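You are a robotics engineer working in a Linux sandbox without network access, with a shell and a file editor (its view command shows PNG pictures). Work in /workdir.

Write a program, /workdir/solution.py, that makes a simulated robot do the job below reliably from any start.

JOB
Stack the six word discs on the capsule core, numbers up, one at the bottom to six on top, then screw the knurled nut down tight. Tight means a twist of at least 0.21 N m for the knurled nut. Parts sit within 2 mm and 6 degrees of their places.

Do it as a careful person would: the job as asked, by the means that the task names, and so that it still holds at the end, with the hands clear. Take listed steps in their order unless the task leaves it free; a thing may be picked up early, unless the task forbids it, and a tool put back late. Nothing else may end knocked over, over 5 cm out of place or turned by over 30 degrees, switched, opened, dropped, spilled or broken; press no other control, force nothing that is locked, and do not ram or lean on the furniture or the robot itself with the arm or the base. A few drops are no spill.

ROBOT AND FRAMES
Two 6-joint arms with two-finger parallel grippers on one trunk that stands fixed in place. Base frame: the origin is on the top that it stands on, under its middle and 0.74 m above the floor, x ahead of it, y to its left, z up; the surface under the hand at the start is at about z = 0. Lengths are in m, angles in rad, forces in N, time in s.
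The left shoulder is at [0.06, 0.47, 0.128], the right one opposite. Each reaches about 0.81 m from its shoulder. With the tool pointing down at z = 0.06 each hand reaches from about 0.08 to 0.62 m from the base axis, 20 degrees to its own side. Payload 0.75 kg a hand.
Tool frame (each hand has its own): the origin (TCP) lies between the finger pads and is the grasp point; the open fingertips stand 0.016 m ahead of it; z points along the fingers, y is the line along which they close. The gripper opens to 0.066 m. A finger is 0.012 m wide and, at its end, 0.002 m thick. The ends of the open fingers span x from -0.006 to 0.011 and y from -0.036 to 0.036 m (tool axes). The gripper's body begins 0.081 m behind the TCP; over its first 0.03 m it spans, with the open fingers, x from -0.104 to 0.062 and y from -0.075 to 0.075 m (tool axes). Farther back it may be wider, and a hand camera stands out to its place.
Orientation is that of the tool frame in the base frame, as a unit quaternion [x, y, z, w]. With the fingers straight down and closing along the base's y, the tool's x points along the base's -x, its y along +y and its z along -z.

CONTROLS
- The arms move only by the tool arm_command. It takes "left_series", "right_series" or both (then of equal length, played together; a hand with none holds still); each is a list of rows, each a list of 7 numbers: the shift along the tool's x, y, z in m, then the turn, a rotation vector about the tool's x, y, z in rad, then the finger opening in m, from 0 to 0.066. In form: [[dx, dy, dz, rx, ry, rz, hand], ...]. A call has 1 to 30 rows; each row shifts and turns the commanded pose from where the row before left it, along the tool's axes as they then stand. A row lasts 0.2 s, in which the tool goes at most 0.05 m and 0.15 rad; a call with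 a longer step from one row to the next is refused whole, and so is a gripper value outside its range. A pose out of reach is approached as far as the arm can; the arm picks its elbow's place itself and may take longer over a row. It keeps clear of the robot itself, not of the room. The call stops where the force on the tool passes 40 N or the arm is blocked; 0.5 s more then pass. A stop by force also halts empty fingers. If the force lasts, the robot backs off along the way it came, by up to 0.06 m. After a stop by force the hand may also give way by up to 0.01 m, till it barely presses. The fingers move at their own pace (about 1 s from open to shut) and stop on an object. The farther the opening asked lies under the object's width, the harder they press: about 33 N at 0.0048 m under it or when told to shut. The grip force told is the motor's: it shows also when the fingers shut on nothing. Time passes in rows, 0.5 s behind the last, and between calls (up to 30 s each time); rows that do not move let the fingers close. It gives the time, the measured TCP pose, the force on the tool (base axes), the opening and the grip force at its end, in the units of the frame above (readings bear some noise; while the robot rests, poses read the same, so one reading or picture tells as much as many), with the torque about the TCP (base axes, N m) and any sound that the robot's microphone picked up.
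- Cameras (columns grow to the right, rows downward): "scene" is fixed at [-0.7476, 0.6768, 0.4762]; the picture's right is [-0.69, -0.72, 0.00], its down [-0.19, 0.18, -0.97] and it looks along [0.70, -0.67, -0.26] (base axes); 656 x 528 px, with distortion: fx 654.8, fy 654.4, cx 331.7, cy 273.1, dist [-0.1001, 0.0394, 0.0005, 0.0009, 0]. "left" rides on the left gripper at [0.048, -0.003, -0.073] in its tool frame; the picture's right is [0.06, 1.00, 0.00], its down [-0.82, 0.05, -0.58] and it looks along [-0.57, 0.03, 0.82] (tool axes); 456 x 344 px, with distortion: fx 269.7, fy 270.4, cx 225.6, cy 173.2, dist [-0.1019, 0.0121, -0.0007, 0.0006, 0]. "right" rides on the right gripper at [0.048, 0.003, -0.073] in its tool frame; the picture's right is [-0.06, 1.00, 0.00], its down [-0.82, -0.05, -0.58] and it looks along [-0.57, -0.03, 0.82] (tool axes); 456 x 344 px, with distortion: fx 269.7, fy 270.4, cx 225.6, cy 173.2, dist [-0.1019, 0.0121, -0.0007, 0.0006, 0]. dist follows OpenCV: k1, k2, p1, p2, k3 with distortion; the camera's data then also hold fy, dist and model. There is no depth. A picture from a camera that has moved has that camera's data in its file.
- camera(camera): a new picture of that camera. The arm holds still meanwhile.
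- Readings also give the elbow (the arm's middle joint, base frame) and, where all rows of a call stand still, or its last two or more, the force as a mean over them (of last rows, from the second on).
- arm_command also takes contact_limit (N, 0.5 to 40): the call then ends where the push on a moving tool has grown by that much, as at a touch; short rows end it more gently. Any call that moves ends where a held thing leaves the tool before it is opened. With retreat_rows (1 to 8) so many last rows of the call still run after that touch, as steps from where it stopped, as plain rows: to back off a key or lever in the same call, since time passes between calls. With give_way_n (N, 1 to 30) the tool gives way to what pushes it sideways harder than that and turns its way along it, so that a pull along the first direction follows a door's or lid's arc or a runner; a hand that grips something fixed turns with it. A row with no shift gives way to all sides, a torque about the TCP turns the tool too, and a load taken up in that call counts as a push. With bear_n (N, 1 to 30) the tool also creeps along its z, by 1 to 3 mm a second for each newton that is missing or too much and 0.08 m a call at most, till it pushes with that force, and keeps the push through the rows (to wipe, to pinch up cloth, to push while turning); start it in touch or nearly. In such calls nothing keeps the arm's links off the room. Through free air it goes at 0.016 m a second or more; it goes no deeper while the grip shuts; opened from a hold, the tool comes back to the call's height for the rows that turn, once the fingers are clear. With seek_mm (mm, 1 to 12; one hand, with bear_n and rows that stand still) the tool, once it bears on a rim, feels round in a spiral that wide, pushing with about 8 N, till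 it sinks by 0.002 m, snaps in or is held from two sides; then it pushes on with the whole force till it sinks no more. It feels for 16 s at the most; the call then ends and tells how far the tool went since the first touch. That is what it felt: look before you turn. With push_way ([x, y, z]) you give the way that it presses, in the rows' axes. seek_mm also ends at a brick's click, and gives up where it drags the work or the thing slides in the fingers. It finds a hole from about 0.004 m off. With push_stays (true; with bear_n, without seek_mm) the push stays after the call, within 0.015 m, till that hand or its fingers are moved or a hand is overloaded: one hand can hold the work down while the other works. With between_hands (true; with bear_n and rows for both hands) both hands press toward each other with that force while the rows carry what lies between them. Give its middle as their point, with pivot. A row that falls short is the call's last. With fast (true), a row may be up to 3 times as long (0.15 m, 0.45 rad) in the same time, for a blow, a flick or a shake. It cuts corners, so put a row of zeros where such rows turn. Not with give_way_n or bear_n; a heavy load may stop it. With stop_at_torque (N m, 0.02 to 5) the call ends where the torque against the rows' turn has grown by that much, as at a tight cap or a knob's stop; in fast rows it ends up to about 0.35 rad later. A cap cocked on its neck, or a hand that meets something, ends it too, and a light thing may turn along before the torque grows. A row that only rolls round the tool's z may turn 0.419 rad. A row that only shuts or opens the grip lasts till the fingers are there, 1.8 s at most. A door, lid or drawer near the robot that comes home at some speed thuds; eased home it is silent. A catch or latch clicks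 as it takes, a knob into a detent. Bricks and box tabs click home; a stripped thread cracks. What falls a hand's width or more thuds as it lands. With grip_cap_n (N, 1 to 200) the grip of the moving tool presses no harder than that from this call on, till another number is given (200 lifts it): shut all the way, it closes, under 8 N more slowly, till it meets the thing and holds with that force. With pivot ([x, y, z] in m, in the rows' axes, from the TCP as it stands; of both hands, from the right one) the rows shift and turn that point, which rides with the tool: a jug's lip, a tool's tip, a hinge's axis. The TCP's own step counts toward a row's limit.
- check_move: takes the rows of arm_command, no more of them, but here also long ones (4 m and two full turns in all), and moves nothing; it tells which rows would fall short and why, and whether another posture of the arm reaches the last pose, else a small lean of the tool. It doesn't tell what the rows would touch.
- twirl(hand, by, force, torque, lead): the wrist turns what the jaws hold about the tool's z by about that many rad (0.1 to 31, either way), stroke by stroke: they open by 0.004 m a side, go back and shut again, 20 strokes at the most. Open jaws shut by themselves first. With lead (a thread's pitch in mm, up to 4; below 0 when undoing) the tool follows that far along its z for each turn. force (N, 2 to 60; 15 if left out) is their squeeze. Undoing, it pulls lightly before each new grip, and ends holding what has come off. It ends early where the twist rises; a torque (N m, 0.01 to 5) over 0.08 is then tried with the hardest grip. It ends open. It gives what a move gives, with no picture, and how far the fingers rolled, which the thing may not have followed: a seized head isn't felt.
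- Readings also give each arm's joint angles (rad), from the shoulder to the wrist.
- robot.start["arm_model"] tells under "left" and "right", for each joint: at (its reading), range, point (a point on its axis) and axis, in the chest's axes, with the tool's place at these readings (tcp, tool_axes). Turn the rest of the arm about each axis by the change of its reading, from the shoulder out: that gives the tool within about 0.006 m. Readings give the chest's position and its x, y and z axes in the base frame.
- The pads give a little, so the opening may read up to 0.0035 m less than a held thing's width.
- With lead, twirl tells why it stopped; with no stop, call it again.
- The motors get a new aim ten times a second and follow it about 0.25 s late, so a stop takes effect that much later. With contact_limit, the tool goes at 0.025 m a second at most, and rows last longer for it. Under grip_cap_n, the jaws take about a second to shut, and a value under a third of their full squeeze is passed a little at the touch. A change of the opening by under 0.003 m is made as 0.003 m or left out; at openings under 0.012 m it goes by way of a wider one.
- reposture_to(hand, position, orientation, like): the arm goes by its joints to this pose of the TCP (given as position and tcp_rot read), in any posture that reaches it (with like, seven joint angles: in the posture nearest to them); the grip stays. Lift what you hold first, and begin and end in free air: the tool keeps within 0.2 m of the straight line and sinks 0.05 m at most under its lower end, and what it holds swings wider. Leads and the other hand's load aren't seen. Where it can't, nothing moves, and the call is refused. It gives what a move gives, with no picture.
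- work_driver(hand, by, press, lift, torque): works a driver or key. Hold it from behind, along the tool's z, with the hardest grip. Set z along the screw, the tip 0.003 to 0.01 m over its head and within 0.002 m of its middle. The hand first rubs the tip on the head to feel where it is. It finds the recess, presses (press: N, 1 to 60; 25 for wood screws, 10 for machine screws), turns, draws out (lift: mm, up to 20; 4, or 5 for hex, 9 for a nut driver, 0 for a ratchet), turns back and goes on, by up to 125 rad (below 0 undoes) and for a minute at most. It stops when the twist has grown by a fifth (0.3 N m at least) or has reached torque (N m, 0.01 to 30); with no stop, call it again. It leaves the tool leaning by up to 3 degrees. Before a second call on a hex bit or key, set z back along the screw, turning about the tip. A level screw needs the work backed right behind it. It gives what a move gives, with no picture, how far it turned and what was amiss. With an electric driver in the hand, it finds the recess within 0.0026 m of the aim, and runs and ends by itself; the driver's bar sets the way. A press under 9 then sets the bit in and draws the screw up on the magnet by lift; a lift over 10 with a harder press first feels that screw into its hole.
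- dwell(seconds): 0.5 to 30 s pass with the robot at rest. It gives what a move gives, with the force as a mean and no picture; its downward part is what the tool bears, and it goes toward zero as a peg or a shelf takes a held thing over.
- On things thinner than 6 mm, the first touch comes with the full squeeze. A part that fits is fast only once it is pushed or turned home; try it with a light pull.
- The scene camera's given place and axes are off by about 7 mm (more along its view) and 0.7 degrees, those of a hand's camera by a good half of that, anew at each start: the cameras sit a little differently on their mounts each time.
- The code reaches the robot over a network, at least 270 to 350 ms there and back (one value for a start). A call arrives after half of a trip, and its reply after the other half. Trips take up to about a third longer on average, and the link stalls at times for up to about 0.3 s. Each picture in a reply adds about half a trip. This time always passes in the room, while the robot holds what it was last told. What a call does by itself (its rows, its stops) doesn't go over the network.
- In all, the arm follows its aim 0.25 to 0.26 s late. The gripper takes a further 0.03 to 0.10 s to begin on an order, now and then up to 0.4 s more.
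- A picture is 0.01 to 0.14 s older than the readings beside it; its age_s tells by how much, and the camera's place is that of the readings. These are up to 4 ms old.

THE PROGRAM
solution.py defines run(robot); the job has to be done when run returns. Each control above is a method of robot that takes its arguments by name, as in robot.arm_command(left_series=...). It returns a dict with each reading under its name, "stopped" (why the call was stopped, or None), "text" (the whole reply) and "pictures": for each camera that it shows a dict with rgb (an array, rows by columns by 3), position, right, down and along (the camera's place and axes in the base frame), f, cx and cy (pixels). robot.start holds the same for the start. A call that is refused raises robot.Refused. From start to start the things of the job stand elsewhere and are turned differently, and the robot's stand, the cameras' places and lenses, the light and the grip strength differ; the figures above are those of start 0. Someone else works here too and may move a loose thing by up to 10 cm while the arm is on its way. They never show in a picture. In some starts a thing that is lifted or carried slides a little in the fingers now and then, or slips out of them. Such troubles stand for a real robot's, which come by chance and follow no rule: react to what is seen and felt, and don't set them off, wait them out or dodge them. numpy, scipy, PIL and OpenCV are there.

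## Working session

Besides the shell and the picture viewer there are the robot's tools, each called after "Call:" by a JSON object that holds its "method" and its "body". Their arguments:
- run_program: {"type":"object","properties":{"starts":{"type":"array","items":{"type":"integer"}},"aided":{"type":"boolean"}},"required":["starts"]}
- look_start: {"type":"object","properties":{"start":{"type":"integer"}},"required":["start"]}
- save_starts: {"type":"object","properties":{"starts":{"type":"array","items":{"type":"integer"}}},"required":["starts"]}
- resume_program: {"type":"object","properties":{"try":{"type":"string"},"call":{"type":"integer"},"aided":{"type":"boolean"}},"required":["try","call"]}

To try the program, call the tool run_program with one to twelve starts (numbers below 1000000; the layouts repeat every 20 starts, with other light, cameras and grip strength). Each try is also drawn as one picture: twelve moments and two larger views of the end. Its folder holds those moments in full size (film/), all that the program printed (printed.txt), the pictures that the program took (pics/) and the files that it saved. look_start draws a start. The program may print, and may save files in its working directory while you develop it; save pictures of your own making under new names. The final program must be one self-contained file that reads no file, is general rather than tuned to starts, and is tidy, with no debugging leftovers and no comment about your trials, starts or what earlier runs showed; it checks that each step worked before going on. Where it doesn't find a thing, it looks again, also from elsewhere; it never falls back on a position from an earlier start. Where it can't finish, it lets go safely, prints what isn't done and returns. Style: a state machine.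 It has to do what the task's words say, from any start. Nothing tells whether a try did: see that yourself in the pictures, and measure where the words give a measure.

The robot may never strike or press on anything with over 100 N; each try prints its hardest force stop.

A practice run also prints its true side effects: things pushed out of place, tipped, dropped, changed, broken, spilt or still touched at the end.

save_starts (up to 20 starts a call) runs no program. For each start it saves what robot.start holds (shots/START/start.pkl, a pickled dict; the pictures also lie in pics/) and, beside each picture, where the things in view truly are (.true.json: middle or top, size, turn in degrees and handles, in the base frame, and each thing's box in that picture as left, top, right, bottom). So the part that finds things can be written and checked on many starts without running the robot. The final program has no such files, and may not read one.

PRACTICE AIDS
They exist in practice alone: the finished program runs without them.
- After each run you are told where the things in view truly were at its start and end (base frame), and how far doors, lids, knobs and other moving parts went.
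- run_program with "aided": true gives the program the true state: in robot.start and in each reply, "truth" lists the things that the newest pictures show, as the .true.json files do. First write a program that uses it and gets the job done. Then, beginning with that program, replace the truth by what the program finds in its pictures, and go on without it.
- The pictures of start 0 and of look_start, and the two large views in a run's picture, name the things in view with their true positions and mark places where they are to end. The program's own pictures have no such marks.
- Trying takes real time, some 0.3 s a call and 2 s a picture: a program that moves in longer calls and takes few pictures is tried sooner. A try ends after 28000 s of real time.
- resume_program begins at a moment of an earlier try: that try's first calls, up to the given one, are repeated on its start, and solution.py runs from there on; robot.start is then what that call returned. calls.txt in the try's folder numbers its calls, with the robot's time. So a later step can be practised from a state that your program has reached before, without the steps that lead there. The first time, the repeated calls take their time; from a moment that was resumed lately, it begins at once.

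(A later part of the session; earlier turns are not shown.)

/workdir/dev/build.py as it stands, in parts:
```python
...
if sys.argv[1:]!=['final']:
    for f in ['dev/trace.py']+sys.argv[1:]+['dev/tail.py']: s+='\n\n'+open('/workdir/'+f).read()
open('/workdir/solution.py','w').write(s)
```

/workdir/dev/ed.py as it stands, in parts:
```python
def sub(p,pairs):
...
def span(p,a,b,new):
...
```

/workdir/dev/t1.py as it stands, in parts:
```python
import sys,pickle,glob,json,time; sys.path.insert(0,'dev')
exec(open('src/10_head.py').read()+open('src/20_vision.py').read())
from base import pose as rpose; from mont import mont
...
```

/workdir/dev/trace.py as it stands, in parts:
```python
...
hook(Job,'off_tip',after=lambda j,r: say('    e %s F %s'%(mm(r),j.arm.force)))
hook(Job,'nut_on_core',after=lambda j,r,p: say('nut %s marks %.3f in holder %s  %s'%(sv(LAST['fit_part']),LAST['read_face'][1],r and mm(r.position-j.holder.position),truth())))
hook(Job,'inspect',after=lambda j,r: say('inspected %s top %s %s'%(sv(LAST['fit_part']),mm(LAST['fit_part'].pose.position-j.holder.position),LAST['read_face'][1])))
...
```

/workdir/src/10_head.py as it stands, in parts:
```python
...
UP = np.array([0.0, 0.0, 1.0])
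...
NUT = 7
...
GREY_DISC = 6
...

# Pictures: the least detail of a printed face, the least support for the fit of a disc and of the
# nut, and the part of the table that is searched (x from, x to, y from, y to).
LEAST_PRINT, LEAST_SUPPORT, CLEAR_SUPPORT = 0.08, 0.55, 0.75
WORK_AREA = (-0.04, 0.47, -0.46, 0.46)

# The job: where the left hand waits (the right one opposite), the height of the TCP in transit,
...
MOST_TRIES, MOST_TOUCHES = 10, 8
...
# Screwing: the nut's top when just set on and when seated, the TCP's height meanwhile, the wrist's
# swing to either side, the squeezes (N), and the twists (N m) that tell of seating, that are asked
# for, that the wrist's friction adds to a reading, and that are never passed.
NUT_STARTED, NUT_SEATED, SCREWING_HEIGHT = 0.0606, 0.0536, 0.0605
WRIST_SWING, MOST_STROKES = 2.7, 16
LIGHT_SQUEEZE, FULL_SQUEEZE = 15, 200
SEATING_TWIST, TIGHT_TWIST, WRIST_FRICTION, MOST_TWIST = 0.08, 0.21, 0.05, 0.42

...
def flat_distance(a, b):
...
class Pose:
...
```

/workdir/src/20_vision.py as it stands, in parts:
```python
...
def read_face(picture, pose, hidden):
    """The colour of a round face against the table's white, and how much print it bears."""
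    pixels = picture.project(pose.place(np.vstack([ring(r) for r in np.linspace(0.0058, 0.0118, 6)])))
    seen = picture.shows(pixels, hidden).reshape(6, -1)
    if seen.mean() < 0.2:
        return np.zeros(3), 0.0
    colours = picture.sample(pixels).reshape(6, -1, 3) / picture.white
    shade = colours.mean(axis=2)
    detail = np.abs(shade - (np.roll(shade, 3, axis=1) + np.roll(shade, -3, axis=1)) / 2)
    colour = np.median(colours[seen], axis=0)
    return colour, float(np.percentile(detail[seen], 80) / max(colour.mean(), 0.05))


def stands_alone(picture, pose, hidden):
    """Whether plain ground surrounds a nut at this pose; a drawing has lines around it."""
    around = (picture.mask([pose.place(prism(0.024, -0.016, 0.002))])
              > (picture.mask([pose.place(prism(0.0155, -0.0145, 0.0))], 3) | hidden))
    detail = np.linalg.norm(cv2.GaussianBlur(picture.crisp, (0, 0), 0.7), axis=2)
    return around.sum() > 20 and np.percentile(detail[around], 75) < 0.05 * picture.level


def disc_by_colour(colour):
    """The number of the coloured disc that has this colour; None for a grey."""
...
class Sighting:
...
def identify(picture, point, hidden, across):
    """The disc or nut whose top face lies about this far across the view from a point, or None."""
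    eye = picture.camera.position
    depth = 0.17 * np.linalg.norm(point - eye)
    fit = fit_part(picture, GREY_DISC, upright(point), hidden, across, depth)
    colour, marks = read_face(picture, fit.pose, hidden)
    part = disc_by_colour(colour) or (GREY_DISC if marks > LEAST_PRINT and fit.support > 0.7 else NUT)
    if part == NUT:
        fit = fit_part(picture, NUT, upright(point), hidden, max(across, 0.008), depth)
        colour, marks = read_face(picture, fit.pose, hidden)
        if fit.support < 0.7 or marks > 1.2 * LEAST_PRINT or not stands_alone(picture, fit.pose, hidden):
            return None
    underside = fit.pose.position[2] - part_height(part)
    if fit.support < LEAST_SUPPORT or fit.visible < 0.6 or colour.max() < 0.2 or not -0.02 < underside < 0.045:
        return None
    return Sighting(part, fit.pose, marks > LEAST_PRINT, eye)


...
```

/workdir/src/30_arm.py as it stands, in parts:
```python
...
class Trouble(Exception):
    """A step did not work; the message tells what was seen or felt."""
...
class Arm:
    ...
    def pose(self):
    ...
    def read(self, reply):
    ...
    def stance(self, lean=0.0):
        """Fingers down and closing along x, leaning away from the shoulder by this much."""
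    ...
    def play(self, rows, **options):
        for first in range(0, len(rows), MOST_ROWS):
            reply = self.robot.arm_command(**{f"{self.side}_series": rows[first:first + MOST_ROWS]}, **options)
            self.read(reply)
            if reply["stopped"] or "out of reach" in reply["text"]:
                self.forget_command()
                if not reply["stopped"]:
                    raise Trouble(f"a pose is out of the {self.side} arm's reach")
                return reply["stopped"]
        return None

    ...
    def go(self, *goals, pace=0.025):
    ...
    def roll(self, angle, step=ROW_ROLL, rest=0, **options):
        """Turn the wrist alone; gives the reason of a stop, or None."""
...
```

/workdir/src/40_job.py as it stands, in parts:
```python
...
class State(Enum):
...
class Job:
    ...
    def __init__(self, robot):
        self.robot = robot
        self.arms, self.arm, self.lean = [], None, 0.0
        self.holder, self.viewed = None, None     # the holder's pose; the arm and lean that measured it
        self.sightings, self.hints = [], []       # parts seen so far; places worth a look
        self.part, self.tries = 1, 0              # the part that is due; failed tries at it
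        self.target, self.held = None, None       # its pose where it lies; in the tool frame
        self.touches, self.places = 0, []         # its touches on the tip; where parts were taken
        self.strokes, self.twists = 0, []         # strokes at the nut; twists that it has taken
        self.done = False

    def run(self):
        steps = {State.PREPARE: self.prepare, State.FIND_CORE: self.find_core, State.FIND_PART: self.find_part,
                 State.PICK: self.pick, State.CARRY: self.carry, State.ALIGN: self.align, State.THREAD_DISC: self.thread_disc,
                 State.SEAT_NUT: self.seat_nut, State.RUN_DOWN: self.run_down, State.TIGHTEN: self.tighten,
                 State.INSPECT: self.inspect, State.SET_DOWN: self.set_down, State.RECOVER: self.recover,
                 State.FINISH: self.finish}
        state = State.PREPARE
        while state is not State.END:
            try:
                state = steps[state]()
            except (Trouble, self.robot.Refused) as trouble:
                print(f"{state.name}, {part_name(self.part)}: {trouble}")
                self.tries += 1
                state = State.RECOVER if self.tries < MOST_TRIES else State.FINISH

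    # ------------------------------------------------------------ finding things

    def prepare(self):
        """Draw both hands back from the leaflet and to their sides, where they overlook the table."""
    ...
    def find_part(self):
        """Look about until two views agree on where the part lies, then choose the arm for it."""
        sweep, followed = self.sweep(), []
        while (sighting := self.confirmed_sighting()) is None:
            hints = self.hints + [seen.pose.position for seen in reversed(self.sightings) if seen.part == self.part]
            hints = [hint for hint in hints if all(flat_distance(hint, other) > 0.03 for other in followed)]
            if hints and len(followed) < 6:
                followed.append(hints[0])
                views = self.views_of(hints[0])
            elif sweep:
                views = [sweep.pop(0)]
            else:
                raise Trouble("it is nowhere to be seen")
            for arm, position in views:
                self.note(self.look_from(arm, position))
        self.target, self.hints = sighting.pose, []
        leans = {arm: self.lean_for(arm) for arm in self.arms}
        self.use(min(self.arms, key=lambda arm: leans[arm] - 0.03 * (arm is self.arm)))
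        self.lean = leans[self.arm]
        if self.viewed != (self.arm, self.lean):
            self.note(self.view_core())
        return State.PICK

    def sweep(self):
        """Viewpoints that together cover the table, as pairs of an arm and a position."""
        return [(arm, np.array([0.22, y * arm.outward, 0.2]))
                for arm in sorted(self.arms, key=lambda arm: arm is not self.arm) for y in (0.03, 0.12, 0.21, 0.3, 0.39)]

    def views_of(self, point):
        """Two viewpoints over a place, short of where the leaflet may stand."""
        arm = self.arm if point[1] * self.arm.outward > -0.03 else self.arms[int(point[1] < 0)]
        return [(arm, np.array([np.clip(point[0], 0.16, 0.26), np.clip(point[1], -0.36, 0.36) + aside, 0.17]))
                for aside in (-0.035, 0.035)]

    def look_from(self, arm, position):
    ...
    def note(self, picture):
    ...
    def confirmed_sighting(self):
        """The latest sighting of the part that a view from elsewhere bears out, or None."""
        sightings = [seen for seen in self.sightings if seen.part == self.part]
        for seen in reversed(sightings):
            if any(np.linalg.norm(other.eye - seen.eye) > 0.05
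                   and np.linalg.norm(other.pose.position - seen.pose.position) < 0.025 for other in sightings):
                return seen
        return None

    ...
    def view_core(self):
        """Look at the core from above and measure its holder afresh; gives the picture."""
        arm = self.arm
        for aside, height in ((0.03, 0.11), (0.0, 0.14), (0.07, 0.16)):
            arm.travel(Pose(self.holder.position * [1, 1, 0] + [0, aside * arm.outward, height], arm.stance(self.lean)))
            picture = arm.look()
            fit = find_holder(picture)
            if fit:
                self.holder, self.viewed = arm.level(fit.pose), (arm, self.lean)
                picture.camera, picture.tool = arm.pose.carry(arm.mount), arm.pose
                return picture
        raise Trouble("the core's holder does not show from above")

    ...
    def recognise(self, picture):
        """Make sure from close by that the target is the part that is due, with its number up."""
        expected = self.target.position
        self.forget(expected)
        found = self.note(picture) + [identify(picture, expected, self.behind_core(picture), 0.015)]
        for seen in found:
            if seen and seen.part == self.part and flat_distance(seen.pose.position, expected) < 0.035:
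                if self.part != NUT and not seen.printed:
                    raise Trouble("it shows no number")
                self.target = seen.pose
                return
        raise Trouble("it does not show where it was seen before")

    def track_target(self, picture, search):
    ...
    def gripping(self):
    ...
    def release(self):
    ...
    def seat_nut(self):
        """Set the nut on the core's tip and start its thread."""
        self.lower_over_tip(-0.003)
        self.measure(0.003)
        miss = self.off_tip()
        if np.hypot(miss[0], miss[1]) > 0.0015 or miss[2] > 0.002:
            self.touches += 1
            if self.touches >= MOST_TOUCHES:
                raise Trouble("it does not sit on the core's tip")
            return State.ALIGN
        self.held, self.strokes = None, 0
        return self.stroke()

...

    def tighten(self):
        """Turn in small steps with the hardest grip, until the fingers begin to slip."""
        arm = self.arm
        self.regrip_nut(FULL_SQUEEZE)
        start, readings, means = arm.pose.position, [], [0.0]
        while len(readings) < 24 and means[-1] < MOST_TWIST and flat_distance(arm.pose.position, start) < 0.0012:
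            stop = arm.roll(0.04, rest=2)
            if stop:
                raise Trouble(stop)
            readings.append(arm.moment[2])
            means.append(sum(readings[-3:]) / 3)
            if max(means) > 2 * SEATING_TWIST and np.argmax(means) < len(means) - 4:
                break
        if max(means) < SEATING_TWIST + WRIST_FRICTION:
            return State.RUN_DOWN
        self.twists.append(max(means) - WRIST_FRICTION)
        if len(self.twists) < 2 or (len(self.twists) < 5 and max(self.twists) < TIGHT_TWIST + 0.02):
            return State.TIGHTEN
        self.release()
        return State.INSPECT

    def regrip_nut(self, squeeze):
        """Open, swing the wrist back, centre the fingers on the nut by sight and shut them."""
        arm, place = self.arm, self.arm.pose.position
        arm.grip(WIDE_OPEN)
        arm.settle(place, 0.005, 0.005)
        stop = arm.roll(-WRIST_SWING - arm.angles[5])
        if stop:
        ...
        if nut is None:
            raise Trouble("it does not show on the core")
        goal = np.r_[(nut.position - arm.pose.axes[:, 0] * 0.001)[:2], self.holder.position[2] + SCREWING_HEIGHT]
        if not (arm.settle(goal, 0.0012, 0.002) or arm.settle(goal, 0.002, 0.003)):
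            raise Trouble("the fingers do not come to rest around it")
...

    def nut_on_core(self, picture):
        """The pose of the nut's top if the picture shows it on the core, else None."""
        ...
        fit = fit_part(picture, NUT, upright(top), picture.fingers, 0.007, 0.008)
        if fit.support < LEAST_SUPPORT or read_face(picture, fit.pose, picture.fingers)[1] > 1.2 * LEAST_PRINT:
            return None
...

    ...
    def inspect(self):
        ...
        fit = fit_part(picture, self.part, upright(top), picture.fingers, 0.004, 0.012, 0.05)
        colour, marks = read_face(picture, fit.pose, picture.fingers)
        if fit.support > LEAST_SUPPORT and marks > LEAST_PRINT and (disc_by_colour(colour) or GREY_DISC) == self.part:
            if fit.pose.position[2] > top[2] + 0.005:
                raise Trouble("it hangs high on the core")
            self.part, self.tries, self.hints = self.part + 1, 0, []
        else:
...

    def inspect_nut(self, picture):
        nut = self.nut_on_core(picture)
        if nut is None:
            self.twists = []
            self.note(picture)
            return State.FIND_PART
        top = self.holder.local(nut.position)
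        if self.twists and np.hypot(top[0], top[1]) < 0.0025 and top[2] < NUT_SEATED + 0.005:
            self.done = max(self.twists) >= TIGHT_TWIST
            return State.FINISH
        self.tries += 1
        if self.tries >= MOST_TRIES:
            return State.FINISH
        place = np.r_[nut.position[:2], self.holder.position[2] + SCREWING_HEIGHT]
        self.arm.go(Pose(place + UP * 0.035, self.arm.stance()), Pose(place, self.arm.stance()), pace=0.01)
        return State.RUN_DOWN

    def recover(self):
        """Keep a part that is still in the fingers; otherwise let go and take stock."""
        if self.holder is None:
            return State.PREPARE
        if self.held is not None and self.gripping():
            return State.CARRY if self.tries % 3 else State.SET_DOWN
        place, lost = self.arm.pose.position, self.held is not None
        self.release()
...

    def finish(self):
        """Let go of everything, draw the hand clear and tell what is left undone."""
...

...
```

```bash
cd /workdir; cat dev/ed.py; cat > /tmp/e1.py <<'EOF'
exec(open('dev/ed.py').read())
sub('src/10_head.py',[
('''# Pictures: the least detail of a printed face, the least support for the fit of a disc and of the
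# nut, and the part of the table that is searched (x from, x to, y from, y to).
LEAST_PRINT, LEAST_SUPPORT, CLEAR_SUPPORT = 0.08, 0.55, 0.75
WORK_AREA = (-0.04, 0.47, -0.46, 0.46)
''','''# Pictures: the least detail of a printed face at two distances, the support for a usable fit and
# for a clear one, and the part of the table that is searched (x from, x to, y from, y to).
PRINT_DISTANCES, LEAST_PRINT = (0.1, 0.4), (0.185, 0.09)
LEAST_SUPPORT, CLEAR_SUPPORT = 0.55, 0.75
WORK_AREA = (-0.08, 0.5, -0.56, 0.56)
'''),
('''# swing to either side, the squeezes (N), and the twists (N m) that tell of seating, that are asked
# for, that the wrist's friction adds to a reading, and that are never passed.
''','''# swing to either side, the squeezes (N), and the twists (N m) that tell of seating, that count as
# tight, that are aimed at, and that the wrist's friction adds to a reading.
'''),
('SEATING_TWIST, TIGHT_TWIST, WRIST_FRICTION, MOST_TWIST = 0.08, 0.21, 0.05, 0.42','SEATING_TWIST, TIGHT_TWIST, AIMED_TWIST, WRIST_FRICTION = 0.08, 0.21, 0.3, 0.05'),
])
sub('src/20_vision.py',[
('''"""The colour of a round face against the table's white, and how much print it bears."""''','''"""The colour of a round face against the table's white, and whether it bears print."""'''),
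('        return np.zeros(3), 0.0\n','        return np.zeros(3), False\n'),
('''    return colour, float(np.percentile(detail[seen], 80) / max(colour.mean(), 0.05))
''','''    least = np.interp(np.linalg.norm(pose.position - picture.camera.position), PRINT_DISTANCES, LEAST_PRINT)
    return colour, bool(np.percentile(detail[seen], 80) > least * max(colour.mean(), 0.05))
'''),
('''def stands_alone(picture, pose, hidden):
    """Whether plain ground surrounds a nut at this pose; a drawing has lines around it."""
''','''def stands_alone(picture, pose, colour, hidden):
    """Whether a nut of this colour at this pose is a thing of its own.

    A drawing has lines around it, and a corner of the stand is as dark as much of its surroundings.
    """
'''),
('''    return around.sum() > 20 and np.percentile(detail[around], 75) < 0.05 * picture.level
''','''    return (around.sum() > 20 and np.percentile(detail[around], 75) < 0.05 * picture.level
            and max(colour.max(), np.percentile(picture.image[around], 25) / picture.level) > 0.45)
'''),
('''    colour, marks = read_face(picture, fit.pose, hidden)
    part = disc_by_colour(colour) or (GREY_DISC if marks > LEAST_PRINT and fit.support > 0.7 else NUT)''','''    colour, printed = read_face(picture, fit.pose, hidden)
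    part = disc_by_colour(colour) or (GREY_DISC if printed and fit.support > 0.7 else NUT)'''),
('''        colour, marks = read_face(picture, fit.pose, hidden)
        if fit.support < 0.7 or marks > 1.2 * LEAST_PRINT or not stands_alone(picture, fit.pose, hidden):''','''        colour, printed = read_face(picture, fit.pose, hidden)
        if fit.support < 0.7 or printed or not stands_alone(picture, fit.pose, colour, hidden):'''),
('colour.max() < 0.2 or','colour.max() < 0.15 or'),
('Sighting(part, fit.pose, marks > LEAST_PRINT, eye)','Sighting(part, fit.pose, printed, eye)'),
])
sub('src/30_arm.py',[
('''                if not reply["stopped"]:
                    raise Trouble(f"a pose is out of the {self.side} arm's reach")
                return reply["stopped"]
''','''                return reply["stopped"] or f"a pose is out of the {self.side} arm's reach"
'''),
])
sub('src/40_job.py',[
('''        self.sightings, self.hints = [], []       # parts seen so far; places worth a look
''','''        self.sightings, self.hints = [], []       # parts seen so far; places worth a look
        self.refuted = []                         # places where a close look did not find the part
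'''),
('''        self.done = False
''','''        self.tops, self.done = [], False          # the nut's heights at each grip; whether it is tight
'''),
('''        steps = {State.PREPARE: self.prepare, State.FIND_CORE: self.find_core, State.FIND_PART: self.find_part,
                 State.PICK: self.pick, State.CARRY: self.carry, State.ALIGN: self.align, State.THREAD_DISC: self.thread_disc,
                 State.SEAT_NUT: self.seat_nut, State.RUN_DOWN: self.run_down, State.TIGHTEN: self.tighten,
                 State.INSPECT: self.inspect, State.SET_DOWN: self.set_down, State.RECOVER: self.recover,
                 State.FINISH: self.finish}
''','''        steps = {
            State.PREPARE: self.prepare,
            State.FIND_CORE: self.find_core,
            State.FIND_PART: self.find_part,
            State.PICK: self.pick,
            State.CARRY: self.carry,
            State.ALIGN: self.align,
            State.THREAD_DISC: self.thread_disc,
            State.SEAT_NUT: self.seat_nut,
            State.RUN_DOWN: self.run_down,
            State.TIGHTEN: self.tighten,
            State.INSPECT: self.inspect,
            State.SET_DOWN: self.set_down,
            State.RECOVER: self.recover,
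            State.FINISH: self.finish,
        }
'''),
('''            else:
                raise Trouble("it is nowhere to be seen")
''','''            else:
                self.refuted = []
                raise Trouble("it is nowhere to be seen")
'''),
('''        return [(arm, np.array([0.22, y * arm.outward, 0.2]))
                for arm in sorted(self.arms, key=lambda arm: arm is not self.arm) for y in (0.03, 0.12, 0.21, 0.3, 0.39)]
''','''        return [(arm, np.array([0.22, y * arm.outward, 0.2]))
                for arm in sorted(self.arms, key=lambda arm: arm is not self.arm)
                for y in np.linspace(0.03, 0.48, 6)]
'''),
('''        """Two viewpoints over a place, short of where the leaflet may stand."""
        arm = self.arm if point[1] * self.arm.outward > -0.03 else self.arms[int(point[1] < 0)]
        return [(arm, np.array([np.clip(point[0], 0.16, 0.26), np.clip(point[1], -0.36, 0.36) + aside, 0.17]))
                for aside in (-0.035, 0.035)]
''','''        """Two viewpoints that look inward onto a place, short of where the leaflet may stand."""
        arm = self.arm if point[1] * self.arm.outward > -0.03 else self.arms[int(point[1] < 0)]
        x, y = np.clip(point[0], 0.18, 0.26), min(point[1] * arm.outward, 0.44)
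        return [(arm, np.array([x, (y + aside) * arm.outward, 0.17])) for aside in (0.07, 0.0)]
'''),
('''        sightings = [seen for seen in self.sightings if seen.part == self.part]
        for seen in reversed(sightings):
''','''        sightings = [seen for seen in self.sightings if seen.part == self.part
                     and sum(flat_distance(seen.pose.position, place) < 0.03 for place in self.refuted) < 2]
        for seen in reversed(sightings):
'''),
('''        for aside, height in ((0.03, 0.11), (0.0, 0.14), (0.07, 0.16)):
''','''        for aside, height in np.roll([(0.03, 0.11), (0.0, 0.14), (0.05, 0.13)], -self.tries, axis=0):
'''),
('''        raise Trouble("it does not show where it was seen before")
''','''        self.refuted.append(expected)
        raise Trouble("it does not show where it was seen before")
'''),
('''        self.held, self.strokes = None, 0
''','''        self.held, self.strokes, self.twists = None, 0, []
'''),
('''        if fit.support < LEAST_SUPPORT or read_face(picture, fit.pose, picture.fingers)[1] > 1.2 * LEAST_PRINT:''','''        if fit.support < LEAST_SUPPORT or read_face(picture, fit.pose, picture.fingers)[1]:'''),
('''        colour, marks = read_face(picture, fit.pose, picture.fingers)
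        if fit.support > LEAST_SUPPORT and marks > LEAST_PRINT and''','''        colour, printed = read_face(picture, fit.pose, picture.fingers)
        if fit.support > LEAST_SUPPORT and printed and'''),
('self.part, self.tries, self.hints = self.part + 1, 0, []','self.part, self.tries, self.hints, self.refuted = self.part + 1, 0, [], []'),
('''            raise Trouble("it does not show on the core")
''','''            raise Trouble("it does not show on the core")
        self.tops.append(nut.position[2] - self.holder.position[2])
'''),
])
span('src/40_job.py','    def tighten(self):','    def regrip_nut','''    def tighten(self):
        """Turn in small steps with the hardest grip, until the twist is there or the fingers wander.

        On the knurl the fingers slip and catch by turns, so a weak grip needs a longer way.
        """
        arm = self.arm
        self.regrip_nut(FULL_SQUEEZE)
        start, readings, twist = arm.pose.position, [0.0], 0.0
        while len(readings) < 30 and twist < AIMED_TWIST and flat_distance(arm.pose.position, start) < 0.0025:
            stop = arm.roll(0.03, rest=2)
            readings.append(arm.moment[2] - WRIST_FRICTION)
            twist = max(twist, np.mean(readings[-2:]))
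            if stop:
                break
        if twist < SEATING_TWIST:
            return State.RUN_DOWN
        self.twists.append(twist)
        if len(self.twists) % 4 and (len(self.twists) < 2 or max(self.twists) < AIMED_TWIST):
            return State.TIGHTEN
        self.release()
        return State.INSPECT

''')
span('src/40_job.py','    def inspect_nut(self','    def finish','''    def inspect_nut(self, picture):
        nut = self.nut_on_core(picture)
        if nut is None:
            self.note(picture)
            return State.FIND_PART
        self.done = max(self.twists, default=0.0) >= TIGHT_TWIST and min(self.tops[-3:]) < NUT_STARTED - 0.0025
        self.tries += 1
        if self.tries >= MOST_TRIES or (self.done and max(self.twists) > TIGHT_TWIST + 0.03):
            return State.FINISH
        place = self.holder.place(UP * SCREWING_HEIGHT)
        self.arm.go(Pose(place + UP * 0.035, self.arm.stance()), Pose(place, self.arm.stance()), pace=0.01)
        return State.RUN_DOWN

    def recover(self):
        """Keep a part that is still in the fingers; otherwise let go and take stock."""
        if self.holder is None:
            return State.PREPARE
        if self.held is not None and self.gripping():
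            return State.CARRY if self.tries % 3 else State.SET_DOWN
        self.release()
        self.hints.insert(0, self.arm.pose.position)
        return State.INSPECT

''')
sub('dev/trace.py',[("marks %.3f in holder","printed %s in holder")])
EOF
python /tmp/e1.py; python dev/build.py; python -c "import solution"
```

```text
def sub(p,pairs):
    s=open('/workdir/'+p).read()
    for a,b in pairs:
        assert s.count(a)==1,(p,s.count(a),a)
        s=s.replace(a,b)
    open('/workdir/'+p,'w').write(s)
def span(p,a,b,new):
    s=open('/workdir/'+p).read(); i=s.index(a); j=s.index(b,i) if b else len(s)
    open('/workdir/'+p,'w').write(s[:i]+new+s[j:])
```

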